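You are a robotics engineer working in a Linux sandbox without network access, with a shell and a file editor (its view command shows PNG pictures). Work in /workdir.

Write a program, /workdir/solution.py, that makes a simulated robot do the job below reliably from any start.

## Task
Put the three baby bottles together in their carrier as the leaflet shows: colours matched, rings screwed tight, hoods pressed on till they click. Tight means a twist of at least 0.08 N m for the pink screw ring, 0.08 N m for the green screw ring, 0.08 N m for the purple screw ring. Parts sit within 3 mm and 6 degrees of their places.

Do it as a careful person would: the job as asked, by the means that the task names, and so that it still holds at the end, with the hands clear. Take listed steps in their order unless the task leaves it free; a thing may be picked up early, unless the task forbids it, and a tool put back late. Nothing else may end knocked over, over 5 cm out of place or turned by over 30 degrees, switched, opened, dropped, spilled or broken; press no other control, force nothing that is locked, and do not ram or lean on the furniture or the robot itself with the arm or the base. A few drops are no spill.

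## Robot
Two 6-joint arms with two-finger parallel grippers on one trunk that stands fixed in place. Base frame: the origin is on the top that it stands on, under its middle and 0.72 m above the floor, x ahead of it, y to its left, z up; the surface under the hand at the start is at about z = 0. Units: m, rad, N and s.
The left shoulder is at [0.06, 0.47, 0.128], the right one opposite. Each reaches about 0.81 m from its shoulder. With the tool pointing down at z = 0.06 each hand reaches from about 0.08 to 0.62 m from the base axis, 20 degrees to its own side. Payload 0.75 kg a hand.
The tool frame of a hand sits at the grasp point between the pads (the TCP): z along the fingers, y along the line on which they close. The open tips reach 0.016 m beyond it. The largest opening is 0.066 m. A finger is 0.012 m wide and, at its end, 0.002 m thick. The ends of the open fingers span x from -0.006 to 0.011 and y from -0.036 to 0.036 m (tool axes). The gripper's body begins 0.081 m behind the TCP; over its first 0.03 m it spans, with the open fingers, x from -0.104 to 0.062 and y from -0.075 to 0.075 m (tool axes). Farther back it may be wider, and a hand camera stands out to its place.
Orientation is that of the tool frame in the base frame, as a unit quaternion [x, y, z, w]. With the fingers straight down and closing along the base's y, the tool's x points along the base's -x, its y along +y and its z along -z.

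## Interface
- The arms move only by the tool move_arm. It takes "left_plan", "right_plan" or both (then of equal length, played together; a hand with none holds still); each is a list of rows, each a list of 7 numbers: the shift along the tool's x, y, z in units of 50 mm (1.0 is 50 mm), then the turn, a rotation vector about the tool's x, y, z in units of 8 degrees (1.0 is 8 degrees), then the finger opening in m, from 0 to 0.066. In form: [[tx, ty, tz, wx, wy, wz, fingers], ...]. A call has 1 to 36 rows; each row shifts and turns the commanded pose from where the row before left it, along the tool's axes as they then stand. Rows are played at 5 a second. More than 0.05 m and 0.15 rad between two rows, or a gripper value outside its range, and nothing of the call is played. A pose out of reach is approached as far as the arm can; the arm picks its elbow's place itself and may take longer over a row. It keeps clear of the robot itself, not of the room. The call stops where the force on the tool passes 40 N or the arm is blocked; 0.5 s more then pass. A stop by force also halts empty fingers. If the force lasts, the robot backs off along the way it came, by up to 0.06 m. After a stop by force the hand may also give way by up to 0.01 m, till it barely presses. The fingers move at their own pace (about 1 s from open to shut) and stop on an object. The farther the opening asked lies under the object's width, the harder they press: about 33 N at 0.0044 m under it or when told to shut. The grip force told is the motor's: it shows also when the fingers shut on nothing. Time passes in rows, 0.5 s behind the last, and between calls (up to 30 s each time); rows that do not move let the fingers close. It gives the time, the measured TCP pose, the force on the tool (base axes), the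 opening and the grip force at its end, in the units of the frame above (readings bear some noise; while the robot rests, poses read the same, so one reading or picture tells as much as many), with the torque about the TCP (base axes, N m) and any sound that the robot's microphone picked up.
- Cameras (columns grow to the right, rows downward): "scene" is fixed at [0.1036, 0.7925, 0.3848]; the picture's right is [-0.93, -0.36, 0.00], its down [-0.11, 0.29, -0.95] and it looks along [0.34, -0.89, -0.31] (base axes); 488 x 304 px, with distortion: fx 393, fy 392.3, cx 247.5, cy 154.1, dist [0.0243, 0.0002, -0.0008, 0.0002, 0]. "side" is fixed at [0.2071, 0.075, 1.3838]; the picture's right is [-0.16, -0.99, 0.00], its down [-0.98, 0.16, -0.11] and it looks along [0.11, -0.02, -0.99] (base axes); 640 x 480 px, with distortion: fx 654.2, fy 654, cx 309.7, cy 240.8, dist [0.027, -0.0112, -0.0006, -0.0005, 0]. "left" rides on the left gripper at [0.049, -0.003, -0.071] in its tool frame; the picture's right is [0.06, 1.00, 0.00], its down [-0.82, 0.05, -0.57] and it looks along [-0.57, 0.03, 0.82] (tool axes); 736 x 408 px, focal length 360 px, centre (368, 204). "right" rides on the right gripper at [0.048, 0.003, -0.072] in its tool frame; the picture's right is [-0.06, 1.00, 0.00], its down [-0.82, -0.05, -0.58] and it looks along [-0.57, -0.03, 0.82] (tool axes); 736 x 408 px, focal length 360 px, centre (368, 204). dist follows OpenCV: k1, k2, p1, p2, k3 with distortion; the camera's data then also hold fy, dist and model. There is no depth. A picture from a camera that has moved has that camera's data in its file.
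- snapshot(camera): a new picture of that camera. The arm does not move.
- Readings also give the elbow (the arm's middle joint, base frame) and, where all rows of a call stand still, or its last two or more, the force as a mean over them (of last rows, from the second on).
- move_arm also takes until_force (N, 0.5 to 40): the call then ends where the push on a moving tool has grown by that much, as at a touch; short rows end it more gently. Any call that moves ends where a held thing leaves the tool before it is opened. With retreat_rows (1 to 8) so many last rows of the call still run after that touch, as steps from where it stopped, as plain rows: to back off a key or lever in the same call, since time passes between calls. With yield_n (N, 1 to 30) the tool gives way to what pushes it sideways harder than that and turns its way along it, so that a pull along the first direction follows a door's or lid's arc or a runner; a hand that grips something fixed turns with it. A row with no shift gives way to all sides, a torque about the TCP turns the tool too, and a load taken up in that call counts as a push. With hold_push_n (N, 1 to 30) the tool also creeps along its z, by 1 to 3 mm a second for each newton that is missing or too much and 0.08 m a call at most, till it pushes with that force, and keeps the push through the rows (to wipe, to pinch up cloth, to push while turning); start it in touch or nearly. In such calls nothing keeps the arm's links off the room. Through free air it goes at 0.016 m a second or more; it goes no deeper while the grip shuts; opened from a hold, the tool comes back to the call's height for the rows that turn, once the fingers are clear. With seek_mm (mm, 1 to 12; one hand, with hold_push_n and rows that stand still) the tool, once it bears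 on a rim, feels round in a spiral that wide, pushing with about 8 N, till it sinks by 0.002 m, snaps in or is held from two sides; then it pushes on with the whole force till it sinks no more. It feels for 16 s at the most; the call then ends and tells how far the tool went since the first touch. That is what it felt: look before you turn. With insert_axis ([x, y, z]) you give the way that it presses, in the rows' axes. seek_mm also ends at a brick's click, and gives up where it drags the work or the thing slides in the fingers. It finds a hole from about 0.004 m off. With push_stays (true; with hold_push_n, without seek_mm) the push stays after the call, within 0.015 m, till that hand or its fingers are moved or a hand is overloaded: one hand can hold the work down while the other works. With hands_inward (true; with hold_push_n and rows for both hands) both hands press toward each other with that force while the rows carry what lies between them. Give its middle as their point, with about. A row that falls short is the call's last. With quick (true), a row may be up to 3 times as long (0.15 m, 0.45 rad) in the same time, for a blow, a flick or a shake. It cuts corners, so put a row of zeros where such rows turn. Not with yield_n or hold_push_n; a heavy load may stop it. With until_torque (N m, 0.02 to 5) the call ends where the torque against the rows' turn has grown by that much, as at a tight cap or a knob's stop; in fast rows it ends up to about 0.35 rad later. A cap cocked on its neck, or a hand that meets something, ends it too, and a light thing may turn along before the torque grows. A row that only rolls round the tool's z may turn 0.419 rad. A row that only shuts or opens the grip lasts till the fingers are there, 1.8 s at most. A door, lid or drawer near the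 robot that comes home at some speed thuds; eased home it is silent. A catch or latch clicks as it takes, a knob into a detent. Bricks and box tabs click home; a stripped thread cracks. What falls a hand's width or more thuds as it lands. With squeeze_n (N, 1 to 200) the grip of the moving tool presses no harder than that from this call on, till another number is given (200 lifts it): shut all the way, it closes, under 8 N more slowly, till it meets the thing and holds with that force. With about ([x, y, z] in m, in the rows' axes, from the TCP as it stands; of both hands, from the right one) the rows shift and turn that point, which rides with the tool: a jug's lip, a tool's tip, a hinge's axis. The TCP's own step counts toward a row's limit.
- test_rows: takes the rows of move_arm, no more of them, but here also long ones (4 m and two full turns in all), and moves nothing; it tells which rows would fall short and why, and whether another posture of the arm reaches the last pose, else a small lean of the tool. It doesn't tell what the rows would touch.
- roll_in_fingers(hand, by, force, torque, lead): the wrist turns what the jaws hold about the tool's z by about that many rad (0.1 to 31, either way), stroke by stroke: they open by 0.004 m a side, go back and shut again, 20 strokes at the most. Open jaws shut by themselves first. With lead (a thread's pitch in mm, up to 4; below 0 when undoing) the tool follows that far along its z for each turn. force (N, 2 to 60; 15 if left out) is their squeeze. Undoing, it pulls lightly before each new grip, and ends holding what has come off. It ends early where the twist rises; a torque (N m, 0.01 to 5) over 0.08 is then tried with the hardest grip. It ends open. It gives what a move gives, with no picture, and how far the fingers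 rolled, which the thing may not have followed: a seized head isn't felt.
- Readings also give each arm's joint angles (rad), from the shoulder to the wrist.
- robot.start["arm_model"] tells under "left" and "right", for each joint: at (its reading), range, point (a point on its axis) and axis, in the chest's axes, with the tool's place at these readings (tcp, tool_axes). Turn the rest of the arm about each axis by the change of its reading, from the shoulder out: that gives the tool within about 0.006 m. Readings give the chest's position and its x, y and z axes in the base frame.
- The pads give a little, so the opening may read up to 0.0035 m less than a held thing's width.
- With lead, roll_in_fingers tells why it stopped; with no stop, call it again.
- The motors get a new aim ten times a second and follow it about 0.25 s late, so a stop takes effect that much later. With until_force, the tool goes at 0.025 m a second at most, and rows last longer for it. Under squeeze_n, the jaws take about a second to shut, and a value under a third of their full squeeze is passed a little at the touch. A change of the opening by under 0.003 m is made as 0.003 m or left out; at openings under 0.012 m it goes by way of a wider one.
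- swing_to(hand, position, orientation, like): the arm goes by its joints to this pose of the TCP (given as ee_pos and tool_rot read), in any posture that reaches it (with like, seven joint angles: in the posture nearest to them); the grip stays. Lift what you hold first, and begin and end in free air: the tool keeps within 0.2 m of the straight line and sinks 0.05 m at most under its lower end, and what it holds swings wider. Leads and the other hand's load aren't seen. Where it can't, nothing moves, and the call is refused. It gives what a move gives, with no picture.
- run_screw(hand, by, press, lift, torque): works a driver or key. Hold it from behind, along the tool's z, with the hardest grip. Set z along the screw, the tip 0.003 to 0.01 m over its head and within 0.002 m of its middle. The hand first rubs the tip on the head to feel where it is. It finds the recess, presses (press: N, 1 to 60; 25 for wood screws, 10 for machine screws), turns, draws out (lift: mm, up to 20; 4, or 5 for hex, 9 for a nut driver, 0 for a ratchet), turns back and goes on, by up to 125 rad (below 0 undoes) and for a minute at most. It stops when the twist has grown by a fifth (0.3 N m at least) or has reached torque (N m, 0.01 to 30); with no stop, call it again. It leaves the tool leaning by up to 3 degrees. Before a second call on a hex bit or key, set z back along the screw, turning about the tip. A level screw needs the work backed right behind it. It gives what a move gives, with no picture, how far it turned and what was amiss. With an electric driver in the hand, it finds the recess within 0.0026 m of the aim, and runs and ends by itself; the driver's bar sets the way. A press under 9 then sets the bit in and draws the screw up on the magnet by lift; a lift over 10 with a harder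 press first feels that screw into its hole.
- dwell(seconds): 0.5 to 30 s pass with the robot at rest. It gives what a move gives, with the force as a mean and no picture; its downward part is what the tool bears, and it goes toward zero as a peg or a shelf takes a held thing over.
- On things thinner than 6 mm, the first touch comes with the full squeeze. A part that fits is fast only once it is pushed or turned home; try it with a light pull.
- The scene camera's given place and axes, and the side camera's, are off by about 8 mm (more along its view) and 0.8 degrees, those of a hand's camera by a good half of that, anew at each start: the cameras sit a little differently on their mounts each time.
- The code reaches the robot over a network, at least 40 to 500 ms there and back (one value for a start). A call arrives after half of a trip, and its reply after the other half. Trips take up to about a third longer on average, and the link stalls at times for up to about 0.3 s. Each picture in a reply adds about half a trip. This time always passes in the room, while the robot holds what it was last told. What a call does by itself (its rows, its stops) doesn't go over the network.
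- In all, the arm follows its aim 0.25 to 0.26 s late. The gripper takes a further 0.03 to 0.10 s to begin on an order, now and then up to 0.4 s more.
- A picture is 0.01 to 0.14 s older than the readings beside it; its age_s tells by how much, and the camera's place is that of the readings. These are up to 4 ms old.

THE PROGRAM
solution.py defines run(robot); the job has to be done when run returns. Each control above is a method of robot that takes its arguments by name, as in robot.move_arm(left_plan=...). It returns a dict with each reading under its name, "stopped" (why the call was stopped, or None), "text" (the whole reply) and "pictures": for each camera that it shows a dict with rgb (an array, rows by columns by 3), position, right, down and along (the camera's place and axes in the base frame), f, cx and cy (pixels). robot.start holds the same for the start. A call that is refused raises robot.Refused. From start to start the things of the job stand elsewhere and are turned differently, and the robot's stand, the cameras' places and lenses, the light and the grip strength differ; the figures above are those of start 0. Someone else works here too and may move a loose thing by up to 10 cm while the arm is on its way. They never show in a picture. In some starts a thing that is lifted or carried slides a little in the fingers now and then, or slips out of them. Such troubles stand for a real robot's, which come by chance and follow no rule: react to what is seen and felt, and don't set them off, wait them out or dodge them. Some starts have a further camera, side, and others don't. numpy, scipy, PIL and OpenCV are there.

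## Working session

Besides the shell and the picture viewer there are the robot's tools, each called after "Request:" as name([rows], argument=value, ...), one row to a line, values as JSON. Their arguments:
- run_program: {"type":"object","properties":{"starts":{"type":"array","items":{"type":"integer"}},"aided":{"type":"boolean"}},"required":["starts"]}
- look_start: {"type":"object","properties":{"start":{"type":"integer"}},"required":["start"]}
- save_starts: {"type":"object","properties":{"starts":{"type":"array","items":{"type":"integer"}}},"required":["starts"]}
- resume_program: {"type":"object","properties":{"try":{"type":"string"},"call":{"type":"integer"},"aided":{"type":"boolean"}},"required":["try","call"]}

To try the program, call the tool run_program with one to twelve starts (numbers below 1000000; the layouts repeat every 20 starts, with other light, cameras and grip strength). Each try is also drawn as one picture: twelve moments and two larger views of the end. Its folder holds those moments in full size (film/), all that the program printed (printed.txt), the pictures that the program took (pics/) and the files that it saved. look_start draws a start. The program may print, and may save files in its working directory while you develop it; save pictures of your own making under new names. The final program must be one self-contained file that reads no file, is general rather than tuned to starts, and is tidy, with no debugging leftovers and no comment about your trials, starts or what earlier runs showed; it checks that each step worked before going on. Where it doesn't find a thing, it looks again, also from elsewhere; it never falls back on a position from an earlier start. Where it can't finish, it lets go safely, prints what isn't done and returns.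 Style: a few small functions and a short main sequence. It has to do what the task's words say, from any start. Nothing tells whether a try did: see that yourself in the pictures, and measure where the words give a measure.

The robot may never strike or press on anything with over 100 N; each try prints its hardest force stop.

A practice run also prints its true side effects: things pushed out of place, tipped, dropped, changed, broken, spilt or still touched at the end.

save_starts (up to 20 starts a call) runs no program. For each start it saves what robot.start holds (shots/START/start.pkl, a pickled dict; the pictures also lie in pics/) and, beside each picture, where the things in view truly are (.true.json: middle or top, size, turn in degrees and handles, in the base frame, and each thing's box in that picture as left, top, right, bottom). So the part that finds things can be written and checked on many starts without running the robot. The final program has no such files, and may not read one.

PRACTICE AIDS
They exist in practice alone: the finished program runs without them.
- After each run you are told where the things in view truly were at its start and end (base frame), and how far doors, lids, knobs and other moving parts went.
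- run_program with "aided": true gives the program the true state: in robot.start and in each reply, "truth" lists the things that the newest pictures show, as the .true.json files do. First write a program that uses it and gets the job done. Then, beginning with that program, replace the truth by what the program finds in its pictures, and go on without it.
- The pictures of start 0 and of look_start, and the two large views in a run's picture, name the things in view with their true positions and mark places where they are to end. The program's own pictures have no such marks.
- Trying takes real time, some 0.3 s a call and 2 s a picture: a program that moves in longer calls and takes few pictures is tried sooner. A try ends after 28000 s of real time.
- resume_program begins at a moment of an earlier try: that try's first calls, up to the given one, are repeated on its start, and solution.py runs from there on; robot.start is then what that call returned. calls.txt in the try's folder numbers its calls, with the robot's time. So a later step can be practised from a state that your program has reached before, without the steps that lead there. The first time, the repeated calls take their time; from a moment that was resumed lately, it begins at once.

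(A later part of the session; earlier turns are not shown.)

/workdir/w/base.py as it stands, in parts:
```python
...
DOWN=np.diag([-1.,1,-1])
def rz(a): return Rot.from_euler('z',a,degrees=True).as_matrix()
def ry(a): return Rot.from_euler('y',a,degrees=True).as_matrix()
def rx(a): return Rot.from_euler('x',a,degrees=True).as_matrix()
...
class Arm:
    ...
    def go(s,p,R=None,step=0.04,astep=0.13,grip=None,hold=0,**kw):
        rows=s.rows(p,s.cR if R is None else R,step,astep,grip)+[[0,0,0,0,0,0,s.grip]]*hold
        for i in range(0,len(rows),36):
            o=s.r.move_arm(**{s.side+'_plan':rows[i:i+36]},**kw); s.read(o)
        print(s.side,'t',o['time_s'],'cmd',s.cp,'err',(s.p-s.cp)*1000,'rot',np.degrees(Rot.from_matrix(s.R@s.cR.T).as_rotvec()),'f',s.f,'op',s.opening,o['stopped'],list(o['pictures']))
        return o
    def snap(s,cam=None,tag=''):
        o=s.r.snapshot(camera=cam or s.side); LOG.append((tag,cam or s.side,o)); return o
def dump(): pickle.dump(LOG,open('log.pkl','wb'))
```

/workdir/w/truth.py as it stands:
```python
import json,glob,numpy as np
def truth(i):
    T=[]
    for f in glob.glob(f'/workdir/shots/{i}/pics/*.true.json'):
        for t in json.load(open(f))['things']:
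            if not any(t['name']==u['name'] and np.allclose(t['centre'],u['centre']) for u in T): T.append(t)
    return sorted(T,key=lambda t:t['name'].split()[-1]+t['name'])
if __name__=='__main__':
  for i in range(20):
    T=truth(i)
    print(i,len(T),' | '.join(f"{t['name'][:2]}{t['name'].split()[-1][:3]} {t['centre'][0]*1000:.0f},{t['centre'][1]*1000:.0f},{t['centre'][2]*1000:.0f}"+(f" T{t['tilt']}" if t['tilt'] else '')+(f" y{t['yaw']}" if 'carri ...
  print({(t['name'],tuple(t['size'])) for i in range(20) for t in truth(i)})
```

```bash
cd /workdir; ls runs/002_start0 runs/002_start0/*/; head -40 runs/002_start0/printed.txt; head runs/002_start0/calls.txt
cat > w/mont.py <<'E'
import sys
from PIL import Image, ImageDraw
def mont(files,out,cols=2,scale=1):
    ims=[Image.open(f).convert('RGB') for f in files]
    w=max(i.size[0] for i in ims); h=max(i.size[1] for i in ims)
    M=Image.new('RGB',(w*cols,h*((len(ims)+cols-1)//cols)))
    for k,im in enumerate(ims):
        ImageDraw.Draw(im).text((3,3),files[k].split('/')[-1],fill=(255,255,0)); M.paste(im,((k%cols)*w,(k//cols)*h))
    if scale!=1: M=M.resize((int(M.size[0]*scale),int(M.size[1]*scale)),Image.LANCZOS)
    M.save(out)
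if __name__=='__main__': mont(sys.argv[3:],'/workdir/w/a.png',int(sys.argv[1]),float(sys.argv[2]))
E
python3 w/mont.py 2 1 $(ls runs/002_start0/pics/*.png | grep -v 000_ | tail -10)
```

```text
runs/002_start0:
calls.txt
film
film.png
log.pkl
pics
printed.txt
solution.py

runs/002_start0/film/:
00_0s.png
01_5s.png
02_5s.png
03_11s.png
04_11s.png
05_16s.png
06_16s.png
07_20s.png
08_20s.png
09_25s.png
10_25s.png
11_27s.png

runs/002_start0/pics/:
000_left.json
000_left.png
000_right.json
000_right.png
000_scene.json
000_scene.png
000_side.json
000_side.png
019_right.json
019_right.png
021_left.json
021_left.png
023_left.json
023_left.png
026_left.json
026_left.png
028_left.json
028_left.png
030_left.json
030_left.png
031_scene.json
031_scene.png
034_right.json
034_right.png
036_right.json
036_right.png
040_right.json
040_right.png
042_right.json
042_right.png
/workdir/runs/002_start0 ['.link', 'solution.py', 'printed.txt', 'pics'] True
right t 1.6 cmd [ 0.28 -0.25  0.26] err [-0.6  3.1 -0.9] rot [ 0.      0.2292 -0.1146] f [4.4 6.5 4.2] op 0.066 None []
time_s: 1.6
left_ee_pos: [0.3653, 0.203, 0.2196]
left_tool_rot: [0.002, 1.0, 0.008, -0.009]
left_contact_force: [-1.5, 2.1, -1.1]
left_wrist_torque: [-0.04, -0.06, -0.03]
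left_opening: 0.066
left_grip_force: 0.1
left_joint angles: [0.719, 0.173, 0.0, 1.377, 0.0, 1.614, 0.716]
left_elbow: [0.143, 0.397, 0.4131]
right_ee_pos: [0.2794, -0.2469, 0.2591]
right_tool_rot: [0.001, 1.0, 0.0, -0.002]
right_contact_force: [4.4, 6.5, 4.2]
right_wrist_torque: [-0.12, -0.01, -0.09]
right_opening: 0.066
right_grip_force: 0.0
right_joint angles: [0.792, -0.148, 0.0, 1.635, 0.003, 1.658, 0.792]
right_elbow: [0.0703, -0.46, 0.4341]
right joints allow a turn about the tool's z of: [2.269, -3.84]
chest position: [0.0, -0.0001, 0.1279]
chest axes: [[1.0, 0.0, 0.0], [0.0, 1.0, 0.0], [0.0, 0.0, 1.0]]
right t 2.3 cmd [ 0.28 -0.25  0.26] err [-1.4  2.4 -1.8] rot [0.     0.3438 0.    ] f [4.8 7.6 4.6] op 0.066 None []
right t 3.1 cmd [ 0.28 -0.25  0.26] err [-1.5  2.4 -1.8] rot [0.     0.3438 0.    ] f [5.  6.6 4. ] op 0.066 None []
right t 3.8 cmd [ 0.28 -0.25  0.26] err [-1.5  2.3 -1.8] rot [0.     0.3438 0.    ] f [4.5 6.2 3.8] op 0.066 None []
right t 4.6 cmd [ 0.281 -0.25   0.26 ] err [-2.5  2.2 -1.8] rot [0.     0.3438 0.1146] f [3.8 4.8 1.7] op 0.066 None []
right t 5.3 cmd [ 0.282 -0.25   0.26 ] err [-2.7  1.2 -1.5] rot [0.     0.3438 0.1146] f [1.6 3.7 1.1] op 0.066 None []
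right t 6.1 cmd [ 0.283 -0.25   0.26 ] err [-2.2  0.1 -1.7] rot [0.     0.3438 0.1146] f [-1.7  1.2 -1.1] op 0.066 None []
right t 6.8 cmd [ 0.284 -0.25   0.26 ] err [-3.2  0.1 -1.6] rot [0.1146 0.3438 0.    ] f [-2.6 -0.6 -3.4] op 0.066 None []
right t 7.6 cmd [ 0.284 -0.25   0.261] err [-3.3 -0.1 -2.5] rot [0.     0.3438 0.    ] f [-4.9 -2.1 -5.4] op 0.066 None []
right t 8.4 cmd [ 0.284 -0.25   0.262] err [-3.4 -0.4 -2.7] rot [0.     0.3438 0.    ] f [-4.1 -2.1 -5. ] op 0.066 None []
right t 9.1 cmd [ 0.284 -0.25   0.263] err [-3.5 -0.7 -2.3] rot [0.     0.3438 0.    ] f [-3.5 -1.7 -4.8] op 0.066 None []
right t 9.9 cmd [ 0.284 -0.25   0.264] err [-3.6 -0.8 -2.6] rot [0.     0.3438 0.    ] f [-3.2 -1.6 -4.9] op 0.066 None []
right t 10.8 cmd [ 0.284 -0.25   0.263] err [-3.2 -0.8 -1.1] rot [0.     0.3438 0.1146] f [-2.9 -0.5 -3.9] op 0.066 None []
right t 11.6 cmd [ 0.284 -0.25   0.262] err [-2.9 -0.6  0.1] rot [0.1146 0.2292 0.1146] f [-1.1  0.7  0. ] op 0.066 None []
right t 12.3 cmd [ 0.284 -0.25   0.261] err [-1.8 -0.7  1. ] rot [0.3438 0.1146 0.1146] f [0.7 2.3 1.3] op 0.066 None []
right t 13.1 cmd [ 0.284 -0.25   0.26 ] err [-1.4 -0.3  1.9] rot [ 0.3438 -0.1146  0.1146] f [1.9 3.4 3.4] op 0.066 None []
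taken
left t 14.3 cmd [0.36 0.1  0.22] err [-1.1  0.6 -1.3] rot [ 0.4584  0.2292 -0.3438] f [-8.5 10.3 -6.6] op 0.066 None []
left t 15.8 cmd [0.36 0.   0.15] err [-0.2  1.   1.3] rot [ 0.3438  0.     -0.2292] f [-10.8  17.1  -5.2] op 0.066 None []
1 1.6 s move_arm
2 2.3 s move_arm
3 3.1 s move_arm
4 3.8 s move_arm
5 4.6 s move_arm
6 5.3 s move_arm
7 6.1 s move_arm
8 6.8 s move_arm
9 7.6 s move_arm
10 8.4 s move_arm
```

View /workdir/w/a.png

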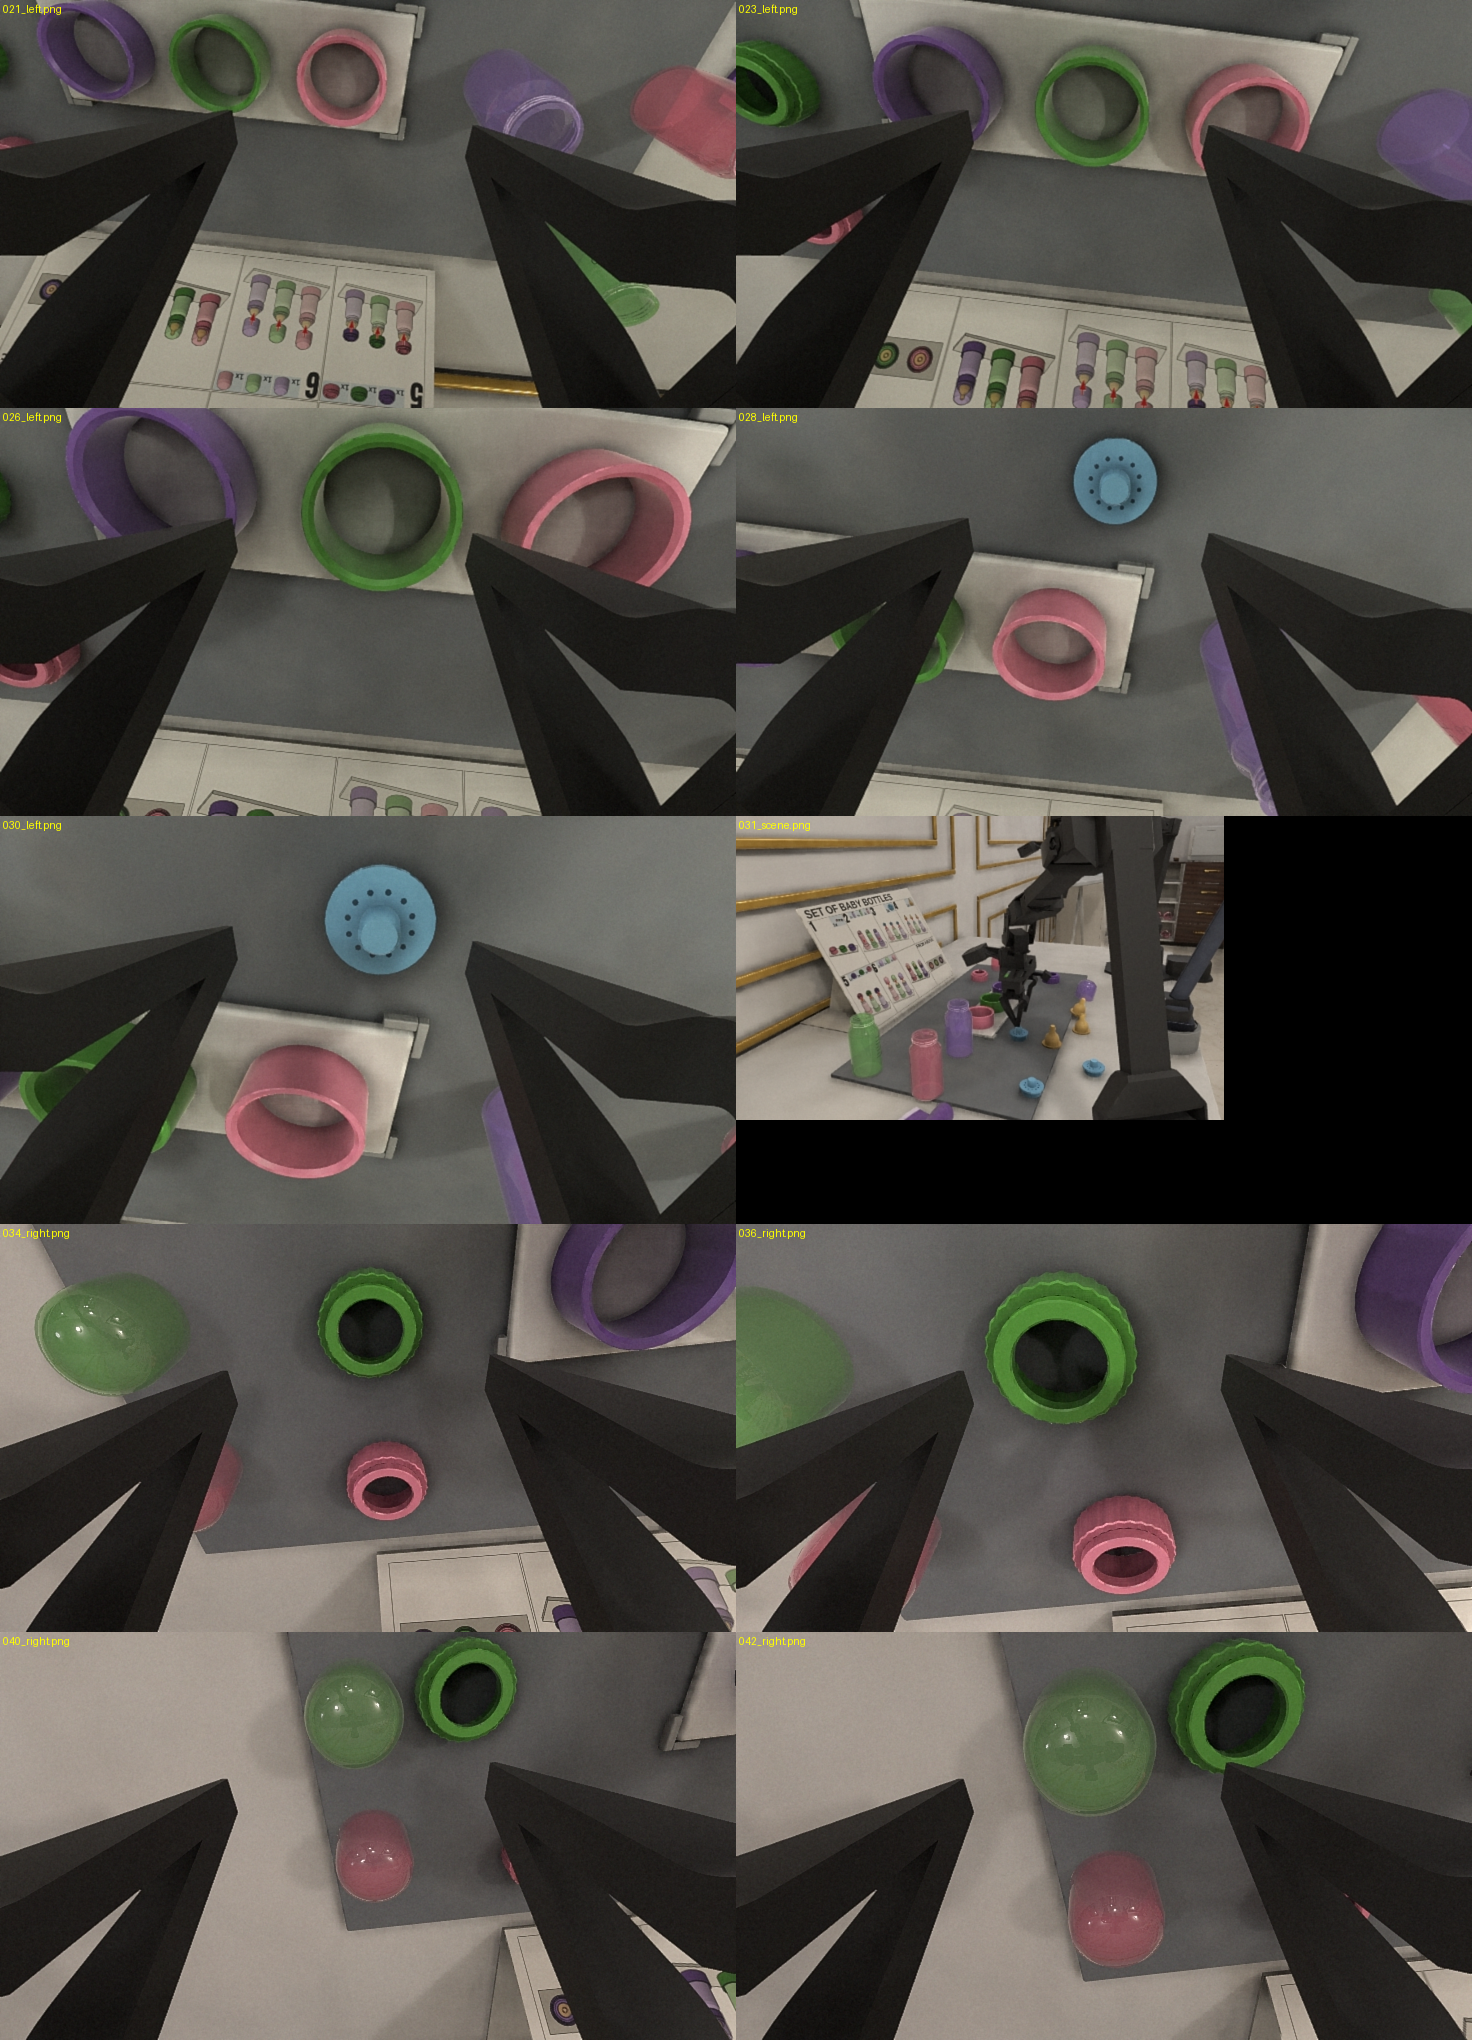

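```bash
cd /workdir
cat >> w/base.py <<'E'
SH={'left':np.array([0.06,0.47,0.1279]),'right':np.array([0.06,-0.47,0.1279])}
def natural(side,p,tilt=0,roll=0,lean=0):
    d=np.array(p)-SH[side]; return rz(np.degrees(np.arctan2(d[1],d[0])))@ry(-tilt)@rx(lean)@DOWN@rz(roll)
def stretch(side,p,R): return np.linalg.norm(np.array(p)-0.2*R[:,2]-SH[side])
E
cat > w/e2.py <<'E'
def run(robot):
    rng=np.random.default_rng(1)
    L=Arm(robot,'left'); R=Arm(robot,'right')
    car=np.array([t['centre'] for t in robot.start['truth'] if 'carrier' in t['name']][0]) if 'truth' in robot.start else np.array([.385,-.01,.03])
    R.go([0.25,-0.35,0.26],natural('right',[0.25,-0.35,0.26]))
    for A,sg in ((L,1),(R,-1)):
        for g in (0.066,0.05,0.04,0.03,0.02,0.012,0.0,0.03,0.066):
            A.go(A.cp,grip=g,hold=4); A.snap(tag='grip')
        n=0
        while n<40:
            p=car*[1,1,0]+[rng.uniform(-.2,.05),sg*rng.uniform(-.1,.2),rng.uniform(.15,.28)]
            Rr=natural(A.side,p,rng.uniform(-25,35),rng.uniform(-90,90),rng.uniform(-15,15))
            if stretch(A.side,p,Rr)>0.6: continue
            C=p+Rr@[.049,0,-.071]; ok=0
            for dy in (-.09,0,.09):
                v=Rr.T@(car+[0,dy,0.015]-C); x,y,z=v[1],-.82*v[0]-.57*v[2],-.57*v[0]+.82*v[2]
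                u,w=360*x/z,360*y/z
                ok+= abs(u)<320 and -170<w and (w<-90 or (w<150 and abs(u)<90))
            if ok<3: continue
            n+=1; A.go(p,Rr,hold=3); A.snap(tag='cal')
        p=[0.25,sg*0.35,0.28]; A.go(p,natural(A.side,p))
    dump()
E
cat w/base.py w/e2.py > solution.py
```

```text
(no output)
```

Request:
run_program(starts=[0,1,2])

```text
start 0: the program ran to its end; ended at 264 s after 199 calls; force stops 0; side effects: none; picture: runs/003_start0/film.png
truly, at the start (base frame, m): pink baby bottle middle [0.378, 0.329, 0.06], turned 96.0 degrees; air valve middle [0.29, 0.102, 0.021], turned -95.0 degrees; rubber teat middle [0.188, -0.073, 0.025], turned 162.0 degrees; green baby bottle middle [0.508, 0.31, 0.06], turned -66.0 degrees; air valve middle [0.134, 0.166, 0.013], turned -31.0 degrees; rubber teat middle [0.175, 0.008, 0.021], turned -76.0 degrees; purple baby bottle middle [0.381, 0.196, 0.06], turned 102.0 degrees; air valve middle [0.22, 0.273, 0.021], turned -133.0 degrees; rubber teat middle [0.221, 0.103, 0.029], turned 169.0 degrees; pink screw ring middle [0.5, -0.215, 0.02], turned -94.0 degrees; pink bottle hood middle [0.479, -0.33, 0.031], turned -77.0 degrees; green screw ring middle [0.4, -0.215, 0.02], turned -92.0 degrees; green bottle hood middle [0.389, -0.331, 0.031], turned -48.0 degrees; purple screw ring middle [0.298, -0.266, 0.02], turned -25.0 degrees; purple bottle hood middle [0.189, -0.183, 0.028], turned -33.0 degrees; bottle carrier middle [0.385, -0.01, 0.026], turned -90.0 degrees
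truly, at the end (base frame, m): pink baby bottle middle [0.378, 0.329, 0.06], turned 96.0 degrees; air valve middle [0.29, 0.102, 0.021], turned -95.0 degrees; rubber teat middle [0.188, -0.073, 0.025], turned 162.0 degrees; green baby bottle middle [0.508, 0.31, 0.06], turned -66.0 degrees; air valve middle [0.134, 0.166, 0.013], turned -31.0 degrees; rubber teat middle [0.175, 0.008, 0.021], turned -76.0 degrees; purple baby bottle middle [0.381, 0.196, 0.06], turned 102.0 degrees; air valve middle [0.22, 0.273, 0.021], turned -133.0 degrees; rubber teat middle [0.221, 0.103, 0.029], turned 169.0 degrees; pink screw ring middle [0.5, -0.215, 0.02], turned -94.0 degrees; pink bottle hood middle [0.479, -0.33, 0.031], turned -77.0 degrees; green screw ring middle [0.4, -0.215, 0.02], turned -92.0 degrees; green bottle hood middle [0.389, -0.331, 0.031], turned -48.0 degrees; purple screw ring middle [0.298, -0.266, 0.02], turned -25.0 degrees; purple bottle hood middle [0.189, -0.183, 0.028], turned -33.0 degrees; purple towel middle [0.309, 0.54, 0.013], its own corners [[0.376, 0.369, 0.007], [0.442, 0.633, 0.003], [0.211, 0.708, 0.005], [0.175, 0.452, 0.003]], 53% lying open
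 -14.3  -6.3] op 0.066 None []
right t 215.6 cmd [ 0.3134 -0.0766  0.2585] err [ 3.4716 -0.5288 -4.965 ] rot [-0.3033  0.4987  0.0646] f [9.1 9.4 4. ] op 0.066 None []
right t 217.3 cmd [ 0.3225 -0.0767  0.2788] err [-3.3357 -0.7375  1.803 ] rot [-0.1661  0.1699 -0.0369] f [-9.  -9.5 -8.7] op 0.066 None []
right t 219.1 cmd [ 0.3995 -0.1517  0.2519] err [-0.532  -1.3082  1.741 ] rot [ 0.5293  0.2165 -0.0675] f [-8.7 -5.9 -4.7] op 0.066 None []
right t 222.9 cmd [ 0.3908 -0.1955  0.24  ] err [-0.0985  1.6077 -3.4841] rot [0.071  0.8398 0.115 ] f [7.7 7.5 4.3] op 0.066 None []
right t 225.2 cmd [ 0.3229 -0.0719  0.1958] err [-0.758  -2.9913  1.7705] rot [ 0.2063 -0.0082  0.2839] f [ -4.6 -10.5  -4.9] op 0.066 None []
right t 228.2 cmd [ 0.2508 -0.1938  0.1861] err [-2.2577  0.3999 -0.5717] rot [0.1094 0.0799 0.3421] f [4.4 5.5 1.7] op 0.066 None []
right t 230.6 cmd [ 0.2503 -0.1851  0.2498] err [-1.0076 -4.7057 -0.2898] rot [ 0.3575  0.2467 -0.5169] f [-2.6 -5.2 -6.3] op 0.066 None []
right t 233.3 cmd [ 0.3789 -0.1591  0.2486] err [-3.849  -3.1418  1.6288] rot [0.1959 0.0867 0.2833] f [-10.2  -6.1  -6.2] op 0.066 None []
right t 235.5 cmd [ 0.2338 -0.1835  0.2037] err [ 2.773  -2.2712 -1.4259] rot [ 0.0266  0.0326 -0.5066] f [5.2 6.4 3. ] op 0.066 None []
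right t 239.6 cmd [ 0.3934 -0.0903  0.1841] err [-0.114  -3.2718 -0.4726] rot [ 0.1841  0.3932 -0.6947] f [-6.9 -9.9 -4.2] op 0.066 None []
right t 244.0 cmd [ 0.2298 -0.0074  0.2678] err [ 1.8904  0.6266 -4.9457] rot [-0.888   0.1216 -0.1786] f [3.5 8.7 3.3] op 0.066 None []
right t 246.1 cmd [ 0.3481 -0.0653  0.1789] err [-2.558  -1.2539  0.1848] rot [-0.0597  0.1637  0.0219] f [-7.2 -7.4 -3. ] op 0.066 None []
right t 250.5 cmd [ 0.4014 -0.1011  0.2671] err [-2.8512  0.4833 -3.2751] rot [-0.1665  0.6693  0.3311] f [-2.7 -1.1 -2.4] op 0.066 None []
right t 253.8 cmd [ 0.2772 -0.1614  0.19  ] err [ 3.8582 -0.5167 -3.1375] rot [-0.1672  0.4176  0.0901] f [5.  5.  0.5] op 0.066 None []
right t 255.8 cmd [ 0.3012 -0.2007  0.1791] err [-0.2817  0.4715 -2.1394] rot [ 0.2079  0.4868 -0.0634] f [6.6 6.9 1.8] op 0.066 None []
right t 259.3 cmd [ 0.3842 -0.158   0.2778] err [-0.9891 -4.1153 -4.1957] rot [ 0.197   0.9035 -0.4736] f [-2.7 -4.6 -5.5] op 0.066 None []
right t 261.4 cmd [ 0.4323 -0.0984  0.1501] err [-2.2432  0.2482  0.0889] rot [0.0625 0.3357 0.5131] f [-9.4 -8.8 -2.8] op 0.066 None []
right t 264.1 cmd [ 0.25 -0.35  0.28] err [2.4 1.1 0.5] rot [0.4722 0.0173 0.6069] f [4.  3.4 4.9] op 0.066 None []

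start 1: the program ran to its end; ended at 288 s after 199 calls; force stops 0; side effects: none; picture: runs/003_start1/film.png
truly, at the start (base frame, m): pink baby bottle middle [0.419, 0.314, 0.06], turned 18.0 degrees; air valve middle [0.211, 0.217, 0.021], turned -112.0 degrees; rubber teat middle [0.207, -0.044, 0.029], turned -92.0 degrees; green baby bottle middle [0.506, 0.243, 0.06], turned -103.0 degrees; air valve middle [0.249, 0.053, 0.021], turned -74.0 degrees; rubber teat middle [0.158, 0.131, 0.021], turned -23.0 degrees; purple baby bottle middle [0.333, 0.202, 0.06], turned 41.0 degrees; air valve middle [0.295, -0.087, 0.021], turned 43.0 degrees; rubber teat middle [0.218, -0.119, 0.029], turned -154.0 degrees; pink screw ring middle [0.479, -0.234, 0.02], turned -171.0 degrees; pink bottle hood middle [0.528, -0.335, 0.031], turned 30.0 degrees; green screw ring middle [0.4, -0.215, 0.02], turned -92.0 degrees; green bottle hood middle [0.4, -0.305, 0.031], turned -84.0 degrees; purple screw ring middle [0.196, -0.289, 0.017], turned -169.0 degrees; purple bottle hood middle [0.286, -0.284, 0.031], turned 83.0 degrees; bottle carrier middle [0.385, -0.01, 0.026], turned -90.0 degrees
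truly, at the end (base frame, m): pink baby bottle middle [0.419, 0.314, 0.06], turned 18.0 degrees; air valve middle [0.211, 0.217, 0.021], turned -112.0 degrees; rubber teat middle [0.207, -0.044, 0.029], turned -92.0 degrees; green baby bottle middle [0.506, 0.243, 0.06], turned -103.0 degrees; air valve middle [0.249, 0.053, 0.021], turned -74.0 degrees; rubber teat middle [0.158, 0.131, 0.021], turned -23.0 degrees; purple baby bottle middle [0.333, 0.202, 0.06], turned 41.0 degrees; air valve middle [0.295, -0.087, 0.021], turned 43.0 degrees; rubber teat middle [0.218, -0.119, 0.029], turned -154.0 degrees; pink screw ring middle [0.479, -0.234, 0.02], turned -171.0 degrees; pink bottle hood middle [0.528, -0.335, 0.031], turned 30.0 degrees; green screw ring middle [0.4, -0.215, 0.02], turned -92.0 degrees; green bottle hood middle [0.4, -0.305, 0.031], turned -84.0 degrees; purple screw ring middle [0.196, -0.289, 0.017], turned -169.0 degrees; purple bottle hood middle [0.286, -0.284, 0.031], turned 83.0 degrees; purple towel middle [0.309, 0.54, 0.013], its own corners [[0.376, 0.369, 0.007], [0.442, 0.633, 0.003], [0.211, 0.708, 0.005], [0.175, 0.452, 0.003]], 53% lying open
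6 None []
right t 236.0 cmd [ 0.3134 -0.0766  0.2585] err [ 2.8716  0.0712 -4.265 ] rot [-0.7025  0.2074  0.3048] f [ 9.4 10.9  5.4] op 0.066 None []
right t 237.8 cmd [ 0.3225 -0.0767  0.2788] err [-1.7357 -0.3375  1.403 ] rot [-0.0998  0.0924 -0.5237] f [ -9.9 -10.6  -8. ] op 0.066 None []
right t 239.9 cmd [ 0.3995 -0.1517  0.2519] err [ 0.768  -2.0082  2.641 ] rot [ 0.0682  0.3507 -0.1431] f [-3.  -2.4 -1.3] op 0.066 None []
right t 244.0 cmd [ 0.3908 -0.1955  0.24  ] err [-1.0985  1.2077 -2.8841] rot [-0.1668  0.4783 -0.1345] f [7.4 6.6 3.6] op 0.066 None []
right t 246.5 cmd [ 0.3229 -0.0719  0.1958] err [-2.758  -0.8913  2.3705] rot [-0.2016  0.044   0.2455] f [ -5.7 -11.1  -4.8] op 0.066 None []
right t 249.8 cmd [ 0.2508 -0.1938  0.1861] err [-2.9577  0.0999  1.2283] rot [-0.2766  0.0357  0.5233] f [4.5 5.9 2.5] op 0.066 None []
right t 252.4 cmd [ 0.2503 -0.1851  0.2498] err [-1.6076 -4.3057 -0.6898] rot [ 0.0242  0.1906 -0.631 ] f [-1.8 -6.1 -5.4] op 0.066 None []
right t 255.3 cmd [ 0.3789 -0.1591  0.2486] err [-2.749  -0.9418  0.8288] rot [0.2082 0.1917 0.406 ] f [-9.2 -7.9 -6.7] op 0.066 None []
right t 257.8 cmd [ 0.2338 -0.1835  0.2037] err [-0.427  -1.9712 -0.1259] rot [-0.0315  0.2268 -0.3498] f [3.2 6.9 1.9] op 0.066 None []
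right t 262.1 cmd [ 0.3934 -0.0903  0.1841] err [ 1.086  -1.3718  0.9274] rot [-0.0058  0.1052 -0.564 ] f [ 0.3 -0.4  1.5] op 0.066 None []
right t 266.8 cmd [ 0.2298 -0.0074  0.2678] err [ 1.2904  0.1266 -3.8457] rot [-1.0284 -0.2199  0.2097] f [ 4.9 12.1  3.9] op 0.066 None []
right t 269.1 cmd [ 0.3481 -0.0653  0.1789] err [-1.558  -4.0539  1.1848] rot [-0.2791  0.2148 -0.4508] f [-6.6 -7.5 -3.6] op 0.066 None []
right t 273.7 cmd [ 0.4014 -0.1011  0.2671] err [-2.3512 -0.3167 -4.0751] rot [-0.4524  0.8524 -0.1442] f [-6.9 -4.9 -5.6] op 0.066 None []
right t 277.2 cmd [ 0.2772 -0.1614  0.19  ] err [ 1.7582  0.1833 -1.5375] rot [-0.1778  0.0119  0.2035] f [4.4 6.3 0.9] op 0.066 None []
right t 279.5 cmd [ 0.3012 -0.2007  0.1791] err [ 1.7183  1.9715 -1.3394] rot [-0.1627  0.2005 -0.0711] f [6.8 7.8 1.7] op 0.066 None []
right t 283.1 cmd [ 0.3842 -0.158   0.2778] err [-0.1891 -3.6153 -2.9957] rot [-0.1459  0.8286 -0.3925] f [-3.6 -4.4 -4.3] op 0.066 None []
right t 285.4 cmd [ 0.4323 -0.0984  0.1501] err [-3.0432 -3.1518  2.2889] rot [-0.2877  0.304   0.7078] f [-8.9 -9.6 -2.2] op 0.066 None []
right t 288.3 cmd [ 0.25 -0.35  0.28] err [ 3.9 -0.2  1.1] rot [ 0.5356 -0.2027  0.8266] f [3.9 2.  4.9] op 0.066 None []

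start 2: the program ran to its end; ended at 306 s after 199 calls; force stops 0; side effects: none; picture: runs/003_start2/film.png
truly, at the start (base frame, m): pink baby bottle middle [0.514, 0.191, 0.06], turned 137.0 degrees; air valve middle [0.224, 0.249, 0.021], turned 8.0 degrees; rubber teat middle [0.271, 0.07, 0.029], turned -78.0 degrees; green baby bottle middle [0.389, 0.293, 0.06], turned -27.0 degrees; air valve middle [0.241, -0.016, 0.021], turned 97.0 degrees; rubber teat middle [0.137, -0.024, 0.021], turned -9.0 degrees; purple baby bottle middle [0.371, 0.206, 0.06], turned -136.0 degrees; air valve middle [0.124, 0.142, 0.013], turned -54.0 degrees; rubber teat middle [0.253, -0.087, 0.029], turned -3.0 degrees; pink screw ring middle [0.341, -0.315, 0.02], turned 178.0 degrees; pink bottle hood middle [0.523, -0.339, 0.031], turned 48.0 degrees; green screw ring middle [0.39, -0.213, 0.02], turned 148.0 degrees; green bottle hood middle [0.424, -0.308, 0.031], turned -84.0 degrees; purple screw ring middle [0.222, -0.191, 0.02], turned 58.0 degrees; purple bottle hood middle [0.234, -0.29, 0.031], turned -28.0 degrees; bottle carrier middle [0.385, -0.01, 0.026], turned -90.0 degrees
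truly, at the end (base frame, m): pink baby bottle middle [0.514, 0.191, 0.06], turned 137.0 degrees; air valve middle [0.224, 0.249, 0.021], turned 8.0 degrees; rubber teat middle [0.271, 0.07, 0.029], turned -78.0 degrees; green baby bottle middle [0.389, 0.293, 0.06], turned -27.0 degrees; air valve middle [0.241, -0.016, 0.021], turned 97.0 degrees; rubber teat middle [0.137, -0.024, 0.021], turned -9.0 degrees; purple baby bottle middle [0.371, 0.206, 0.06], turned -136.0 degrees; air valve middle [0.124, 0.142, 0.013], turned -54.0 degrees; rubber teat middle [0.253, -0.087, 0.029], turned -3.0 degrees; pink screw ring middle [0.341, -0.315, 0.02], turned 178.0 degrees; pink bottle hood middle [0.523, -0.339, 0.031], turned 48.0 degrees; green screw ring middle [0.39, -0.213, 0.02], turned 148.0 degrees; green bottle hood middle [0.424, -0.308, 0.031], turned -84.0 degrees; purple screw ring middle [0.222, -0.191, 0.02], turned 58.0 degrees; purple bottle hood middle [0.234, -0.29, 0.031], turned -28.0 degrees; purple towel middle [0.309, 0.54, 0.013], its own corners [[0.376, 0.369, 0.007], [0.442, 0.632, 0.003], [0.211, 0.708, 0.005], [0.175, 0.452, 0.003]], 53% lying open
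250.6 cmd [ 0.3134 -0.0766  0.2585] err [ 3.3716 -0.0288 -5.865 ] rot [-0.3795  0.6227  0.1971] f [ 9.8 11.5  5.8] op 0.0659 None []
right t 252.7 cmd [ 0.3225 -0.0767  0.2788] err [-2.5357 -1.2375  0.003 ] rot [-0.2462  0.4111 -0.0063] f [ -9.9 -11.9  -9.3] op 0.0659 None []
right t 254.9 cmd [ 0.3995 -0.1517  0.2519] err [-0.032  -0.4082  3.641 ] rot [ 0.3837  0.0098 -0.4138] f [ 1.3 -0.5  3.2] op 0.0659 None []
right t 259.2 cmd [ 0.3908 -0.1955  0.24  ] err [ 0.0015  1.8077 -2.6841] rot [-0.0997  0.5278  0.0456] f [7.7 7.6 4.1] op 0.0659 None []
right t 261.8 cmd [ 0.3229 -0.0719  0.1958] err [-1.458  -2.1913  0.2705] rot [-0.048   0.2476  0.26  ] f [ -5.8 -11.9  -4.6] op 0.0659 None []
right t 265.3 cmd [ 0.2508 -0.1938  0.1861] err [-1.5577  1.2999  0.5283] rot [ 0.0437 -0.0776  0.8892] f [4.1 6.7 2.8] op 0.0659 None []
right t 268.2 cmd [ 0.2503 -0.1851  0.2498] err [-1.1076 -3.5057 -1.9898] rot [ 0.2999  0.2182 -0.304 ] f [-2.8 -6.2 -5.3] op 0.0659 None []
right t 271.2 cmd [ 0.3789 -0.1591  0.2486] err [-1.949  -0.8418  0.1288] rot [0.2288 0.2877 0.6425] f [-9.9 -8.4 -6.9] op 0.0659 None []
right t 273.9 cmd [ 0.2338 -0.1835  0.2037] err [ 1.173   0.4288 -0.6259] rot [ 0.1086  0.2234 -0.7139] f [5.1 5.3 3.4] op 0.0659 None []
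right t 278.5 cmd [ 0.3934 -0.0903  0.1841] err [-1.314  -3.1718 -0.6726] rot [ 0.1714  0.6545 -0.5412] f [ -6.7 -11.1  -4.4] op 0.0659 None []
right t 283.3 cmd [ 0.2298 -0.0074  0.2678] err [ 0.6904  1.4266 -4.6457] rot [-0.8649  0.1127  0.4256] f [ 4.1 12.9  5.9] op 0.0659 None []
right t 285.8 cmd [ 0.3481 -0.0653  0.1789] err [-1.158  -1.7539  1.3848] rot [-0.0288  0.0786 -0.1111] f [-6.1 -5.5 -1.9] op 0.0659 None []
right t 290.7 cmd [ 0.4014 -0.1011  0.2671] err [-2.2512  0.3833 -2.5751] rot [-0.094   0.8321 -0.1173] f [-5.1 -3.6 -3.8] op 0.0659 None []
right t 294.4 cmd [ 0.2772 -0.1614  0.19  ] err [ 2.9582  0.2833 -2.2375] rot [-0.2362  0.0951  0.0038] f [6.  8.  2.7] op 0.0659 None []
right t 296.8 cmd [ 0.3012 -0.2007  0.1791] err [ 1.1183  1.9715 -1.8394] rot [0.1664 0.3243 0.0731] f [5.6 4.5 0.7] op 0.0659 None []
right t 300.7 cmd [ 0.3842 -0.158   0.2778] err [-0.5891 -1.8153 -2.7957] rot [ 0.0843  0.7914 -0.2421] f [-2.7 -2.2 -2.9] op 0.0659 None []
right t 303.1 cmd [ 0.4323 -0.0984  0.1501] err [-3.9432  0.1482 -0.6111] rot [-0.249   0.7126  0.7299] f [ -9.2 -10.4  -1.9] op 0.0659 None []
right t 306.2 cmd [ 0.25 -0.35  0.28] err [1.5 1.5 0.6] rot [ 0.7877 -0.2492  0.7168] f [5.3 3.6 4.6] op 0.0659 None []
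```

```bash
cd /workdir; python3 -c "
from PIL import Image
d='runs/002_start0/pics/'
M=Image.new('RGB',(1600,1200))
M.paste(Image.open(d+'026_left.png').crop((290,0,490,200)).resize((800,800),Image.BICUBIC).crop((0,0,800,800)),(0,0))
M.paste(Image.open(d+'030_left.png').crop((210,180,440,380)).resize((800,696),Image.BICUBIC),(800,0))
M.paste(Image.open(d+'036_right.png').crop((320,260,460,380)).resize((560,480),Image.BICUBIC),(800,700))
M.paste(Image.open(d+'030_left.png').crop((150,90,290,190)).resize((560,400),Image.BICUBIC).point(lambda v:min(255,v*2.5)),(0,800))
M.save('w/a.png')"
```

```text
(no output)
```

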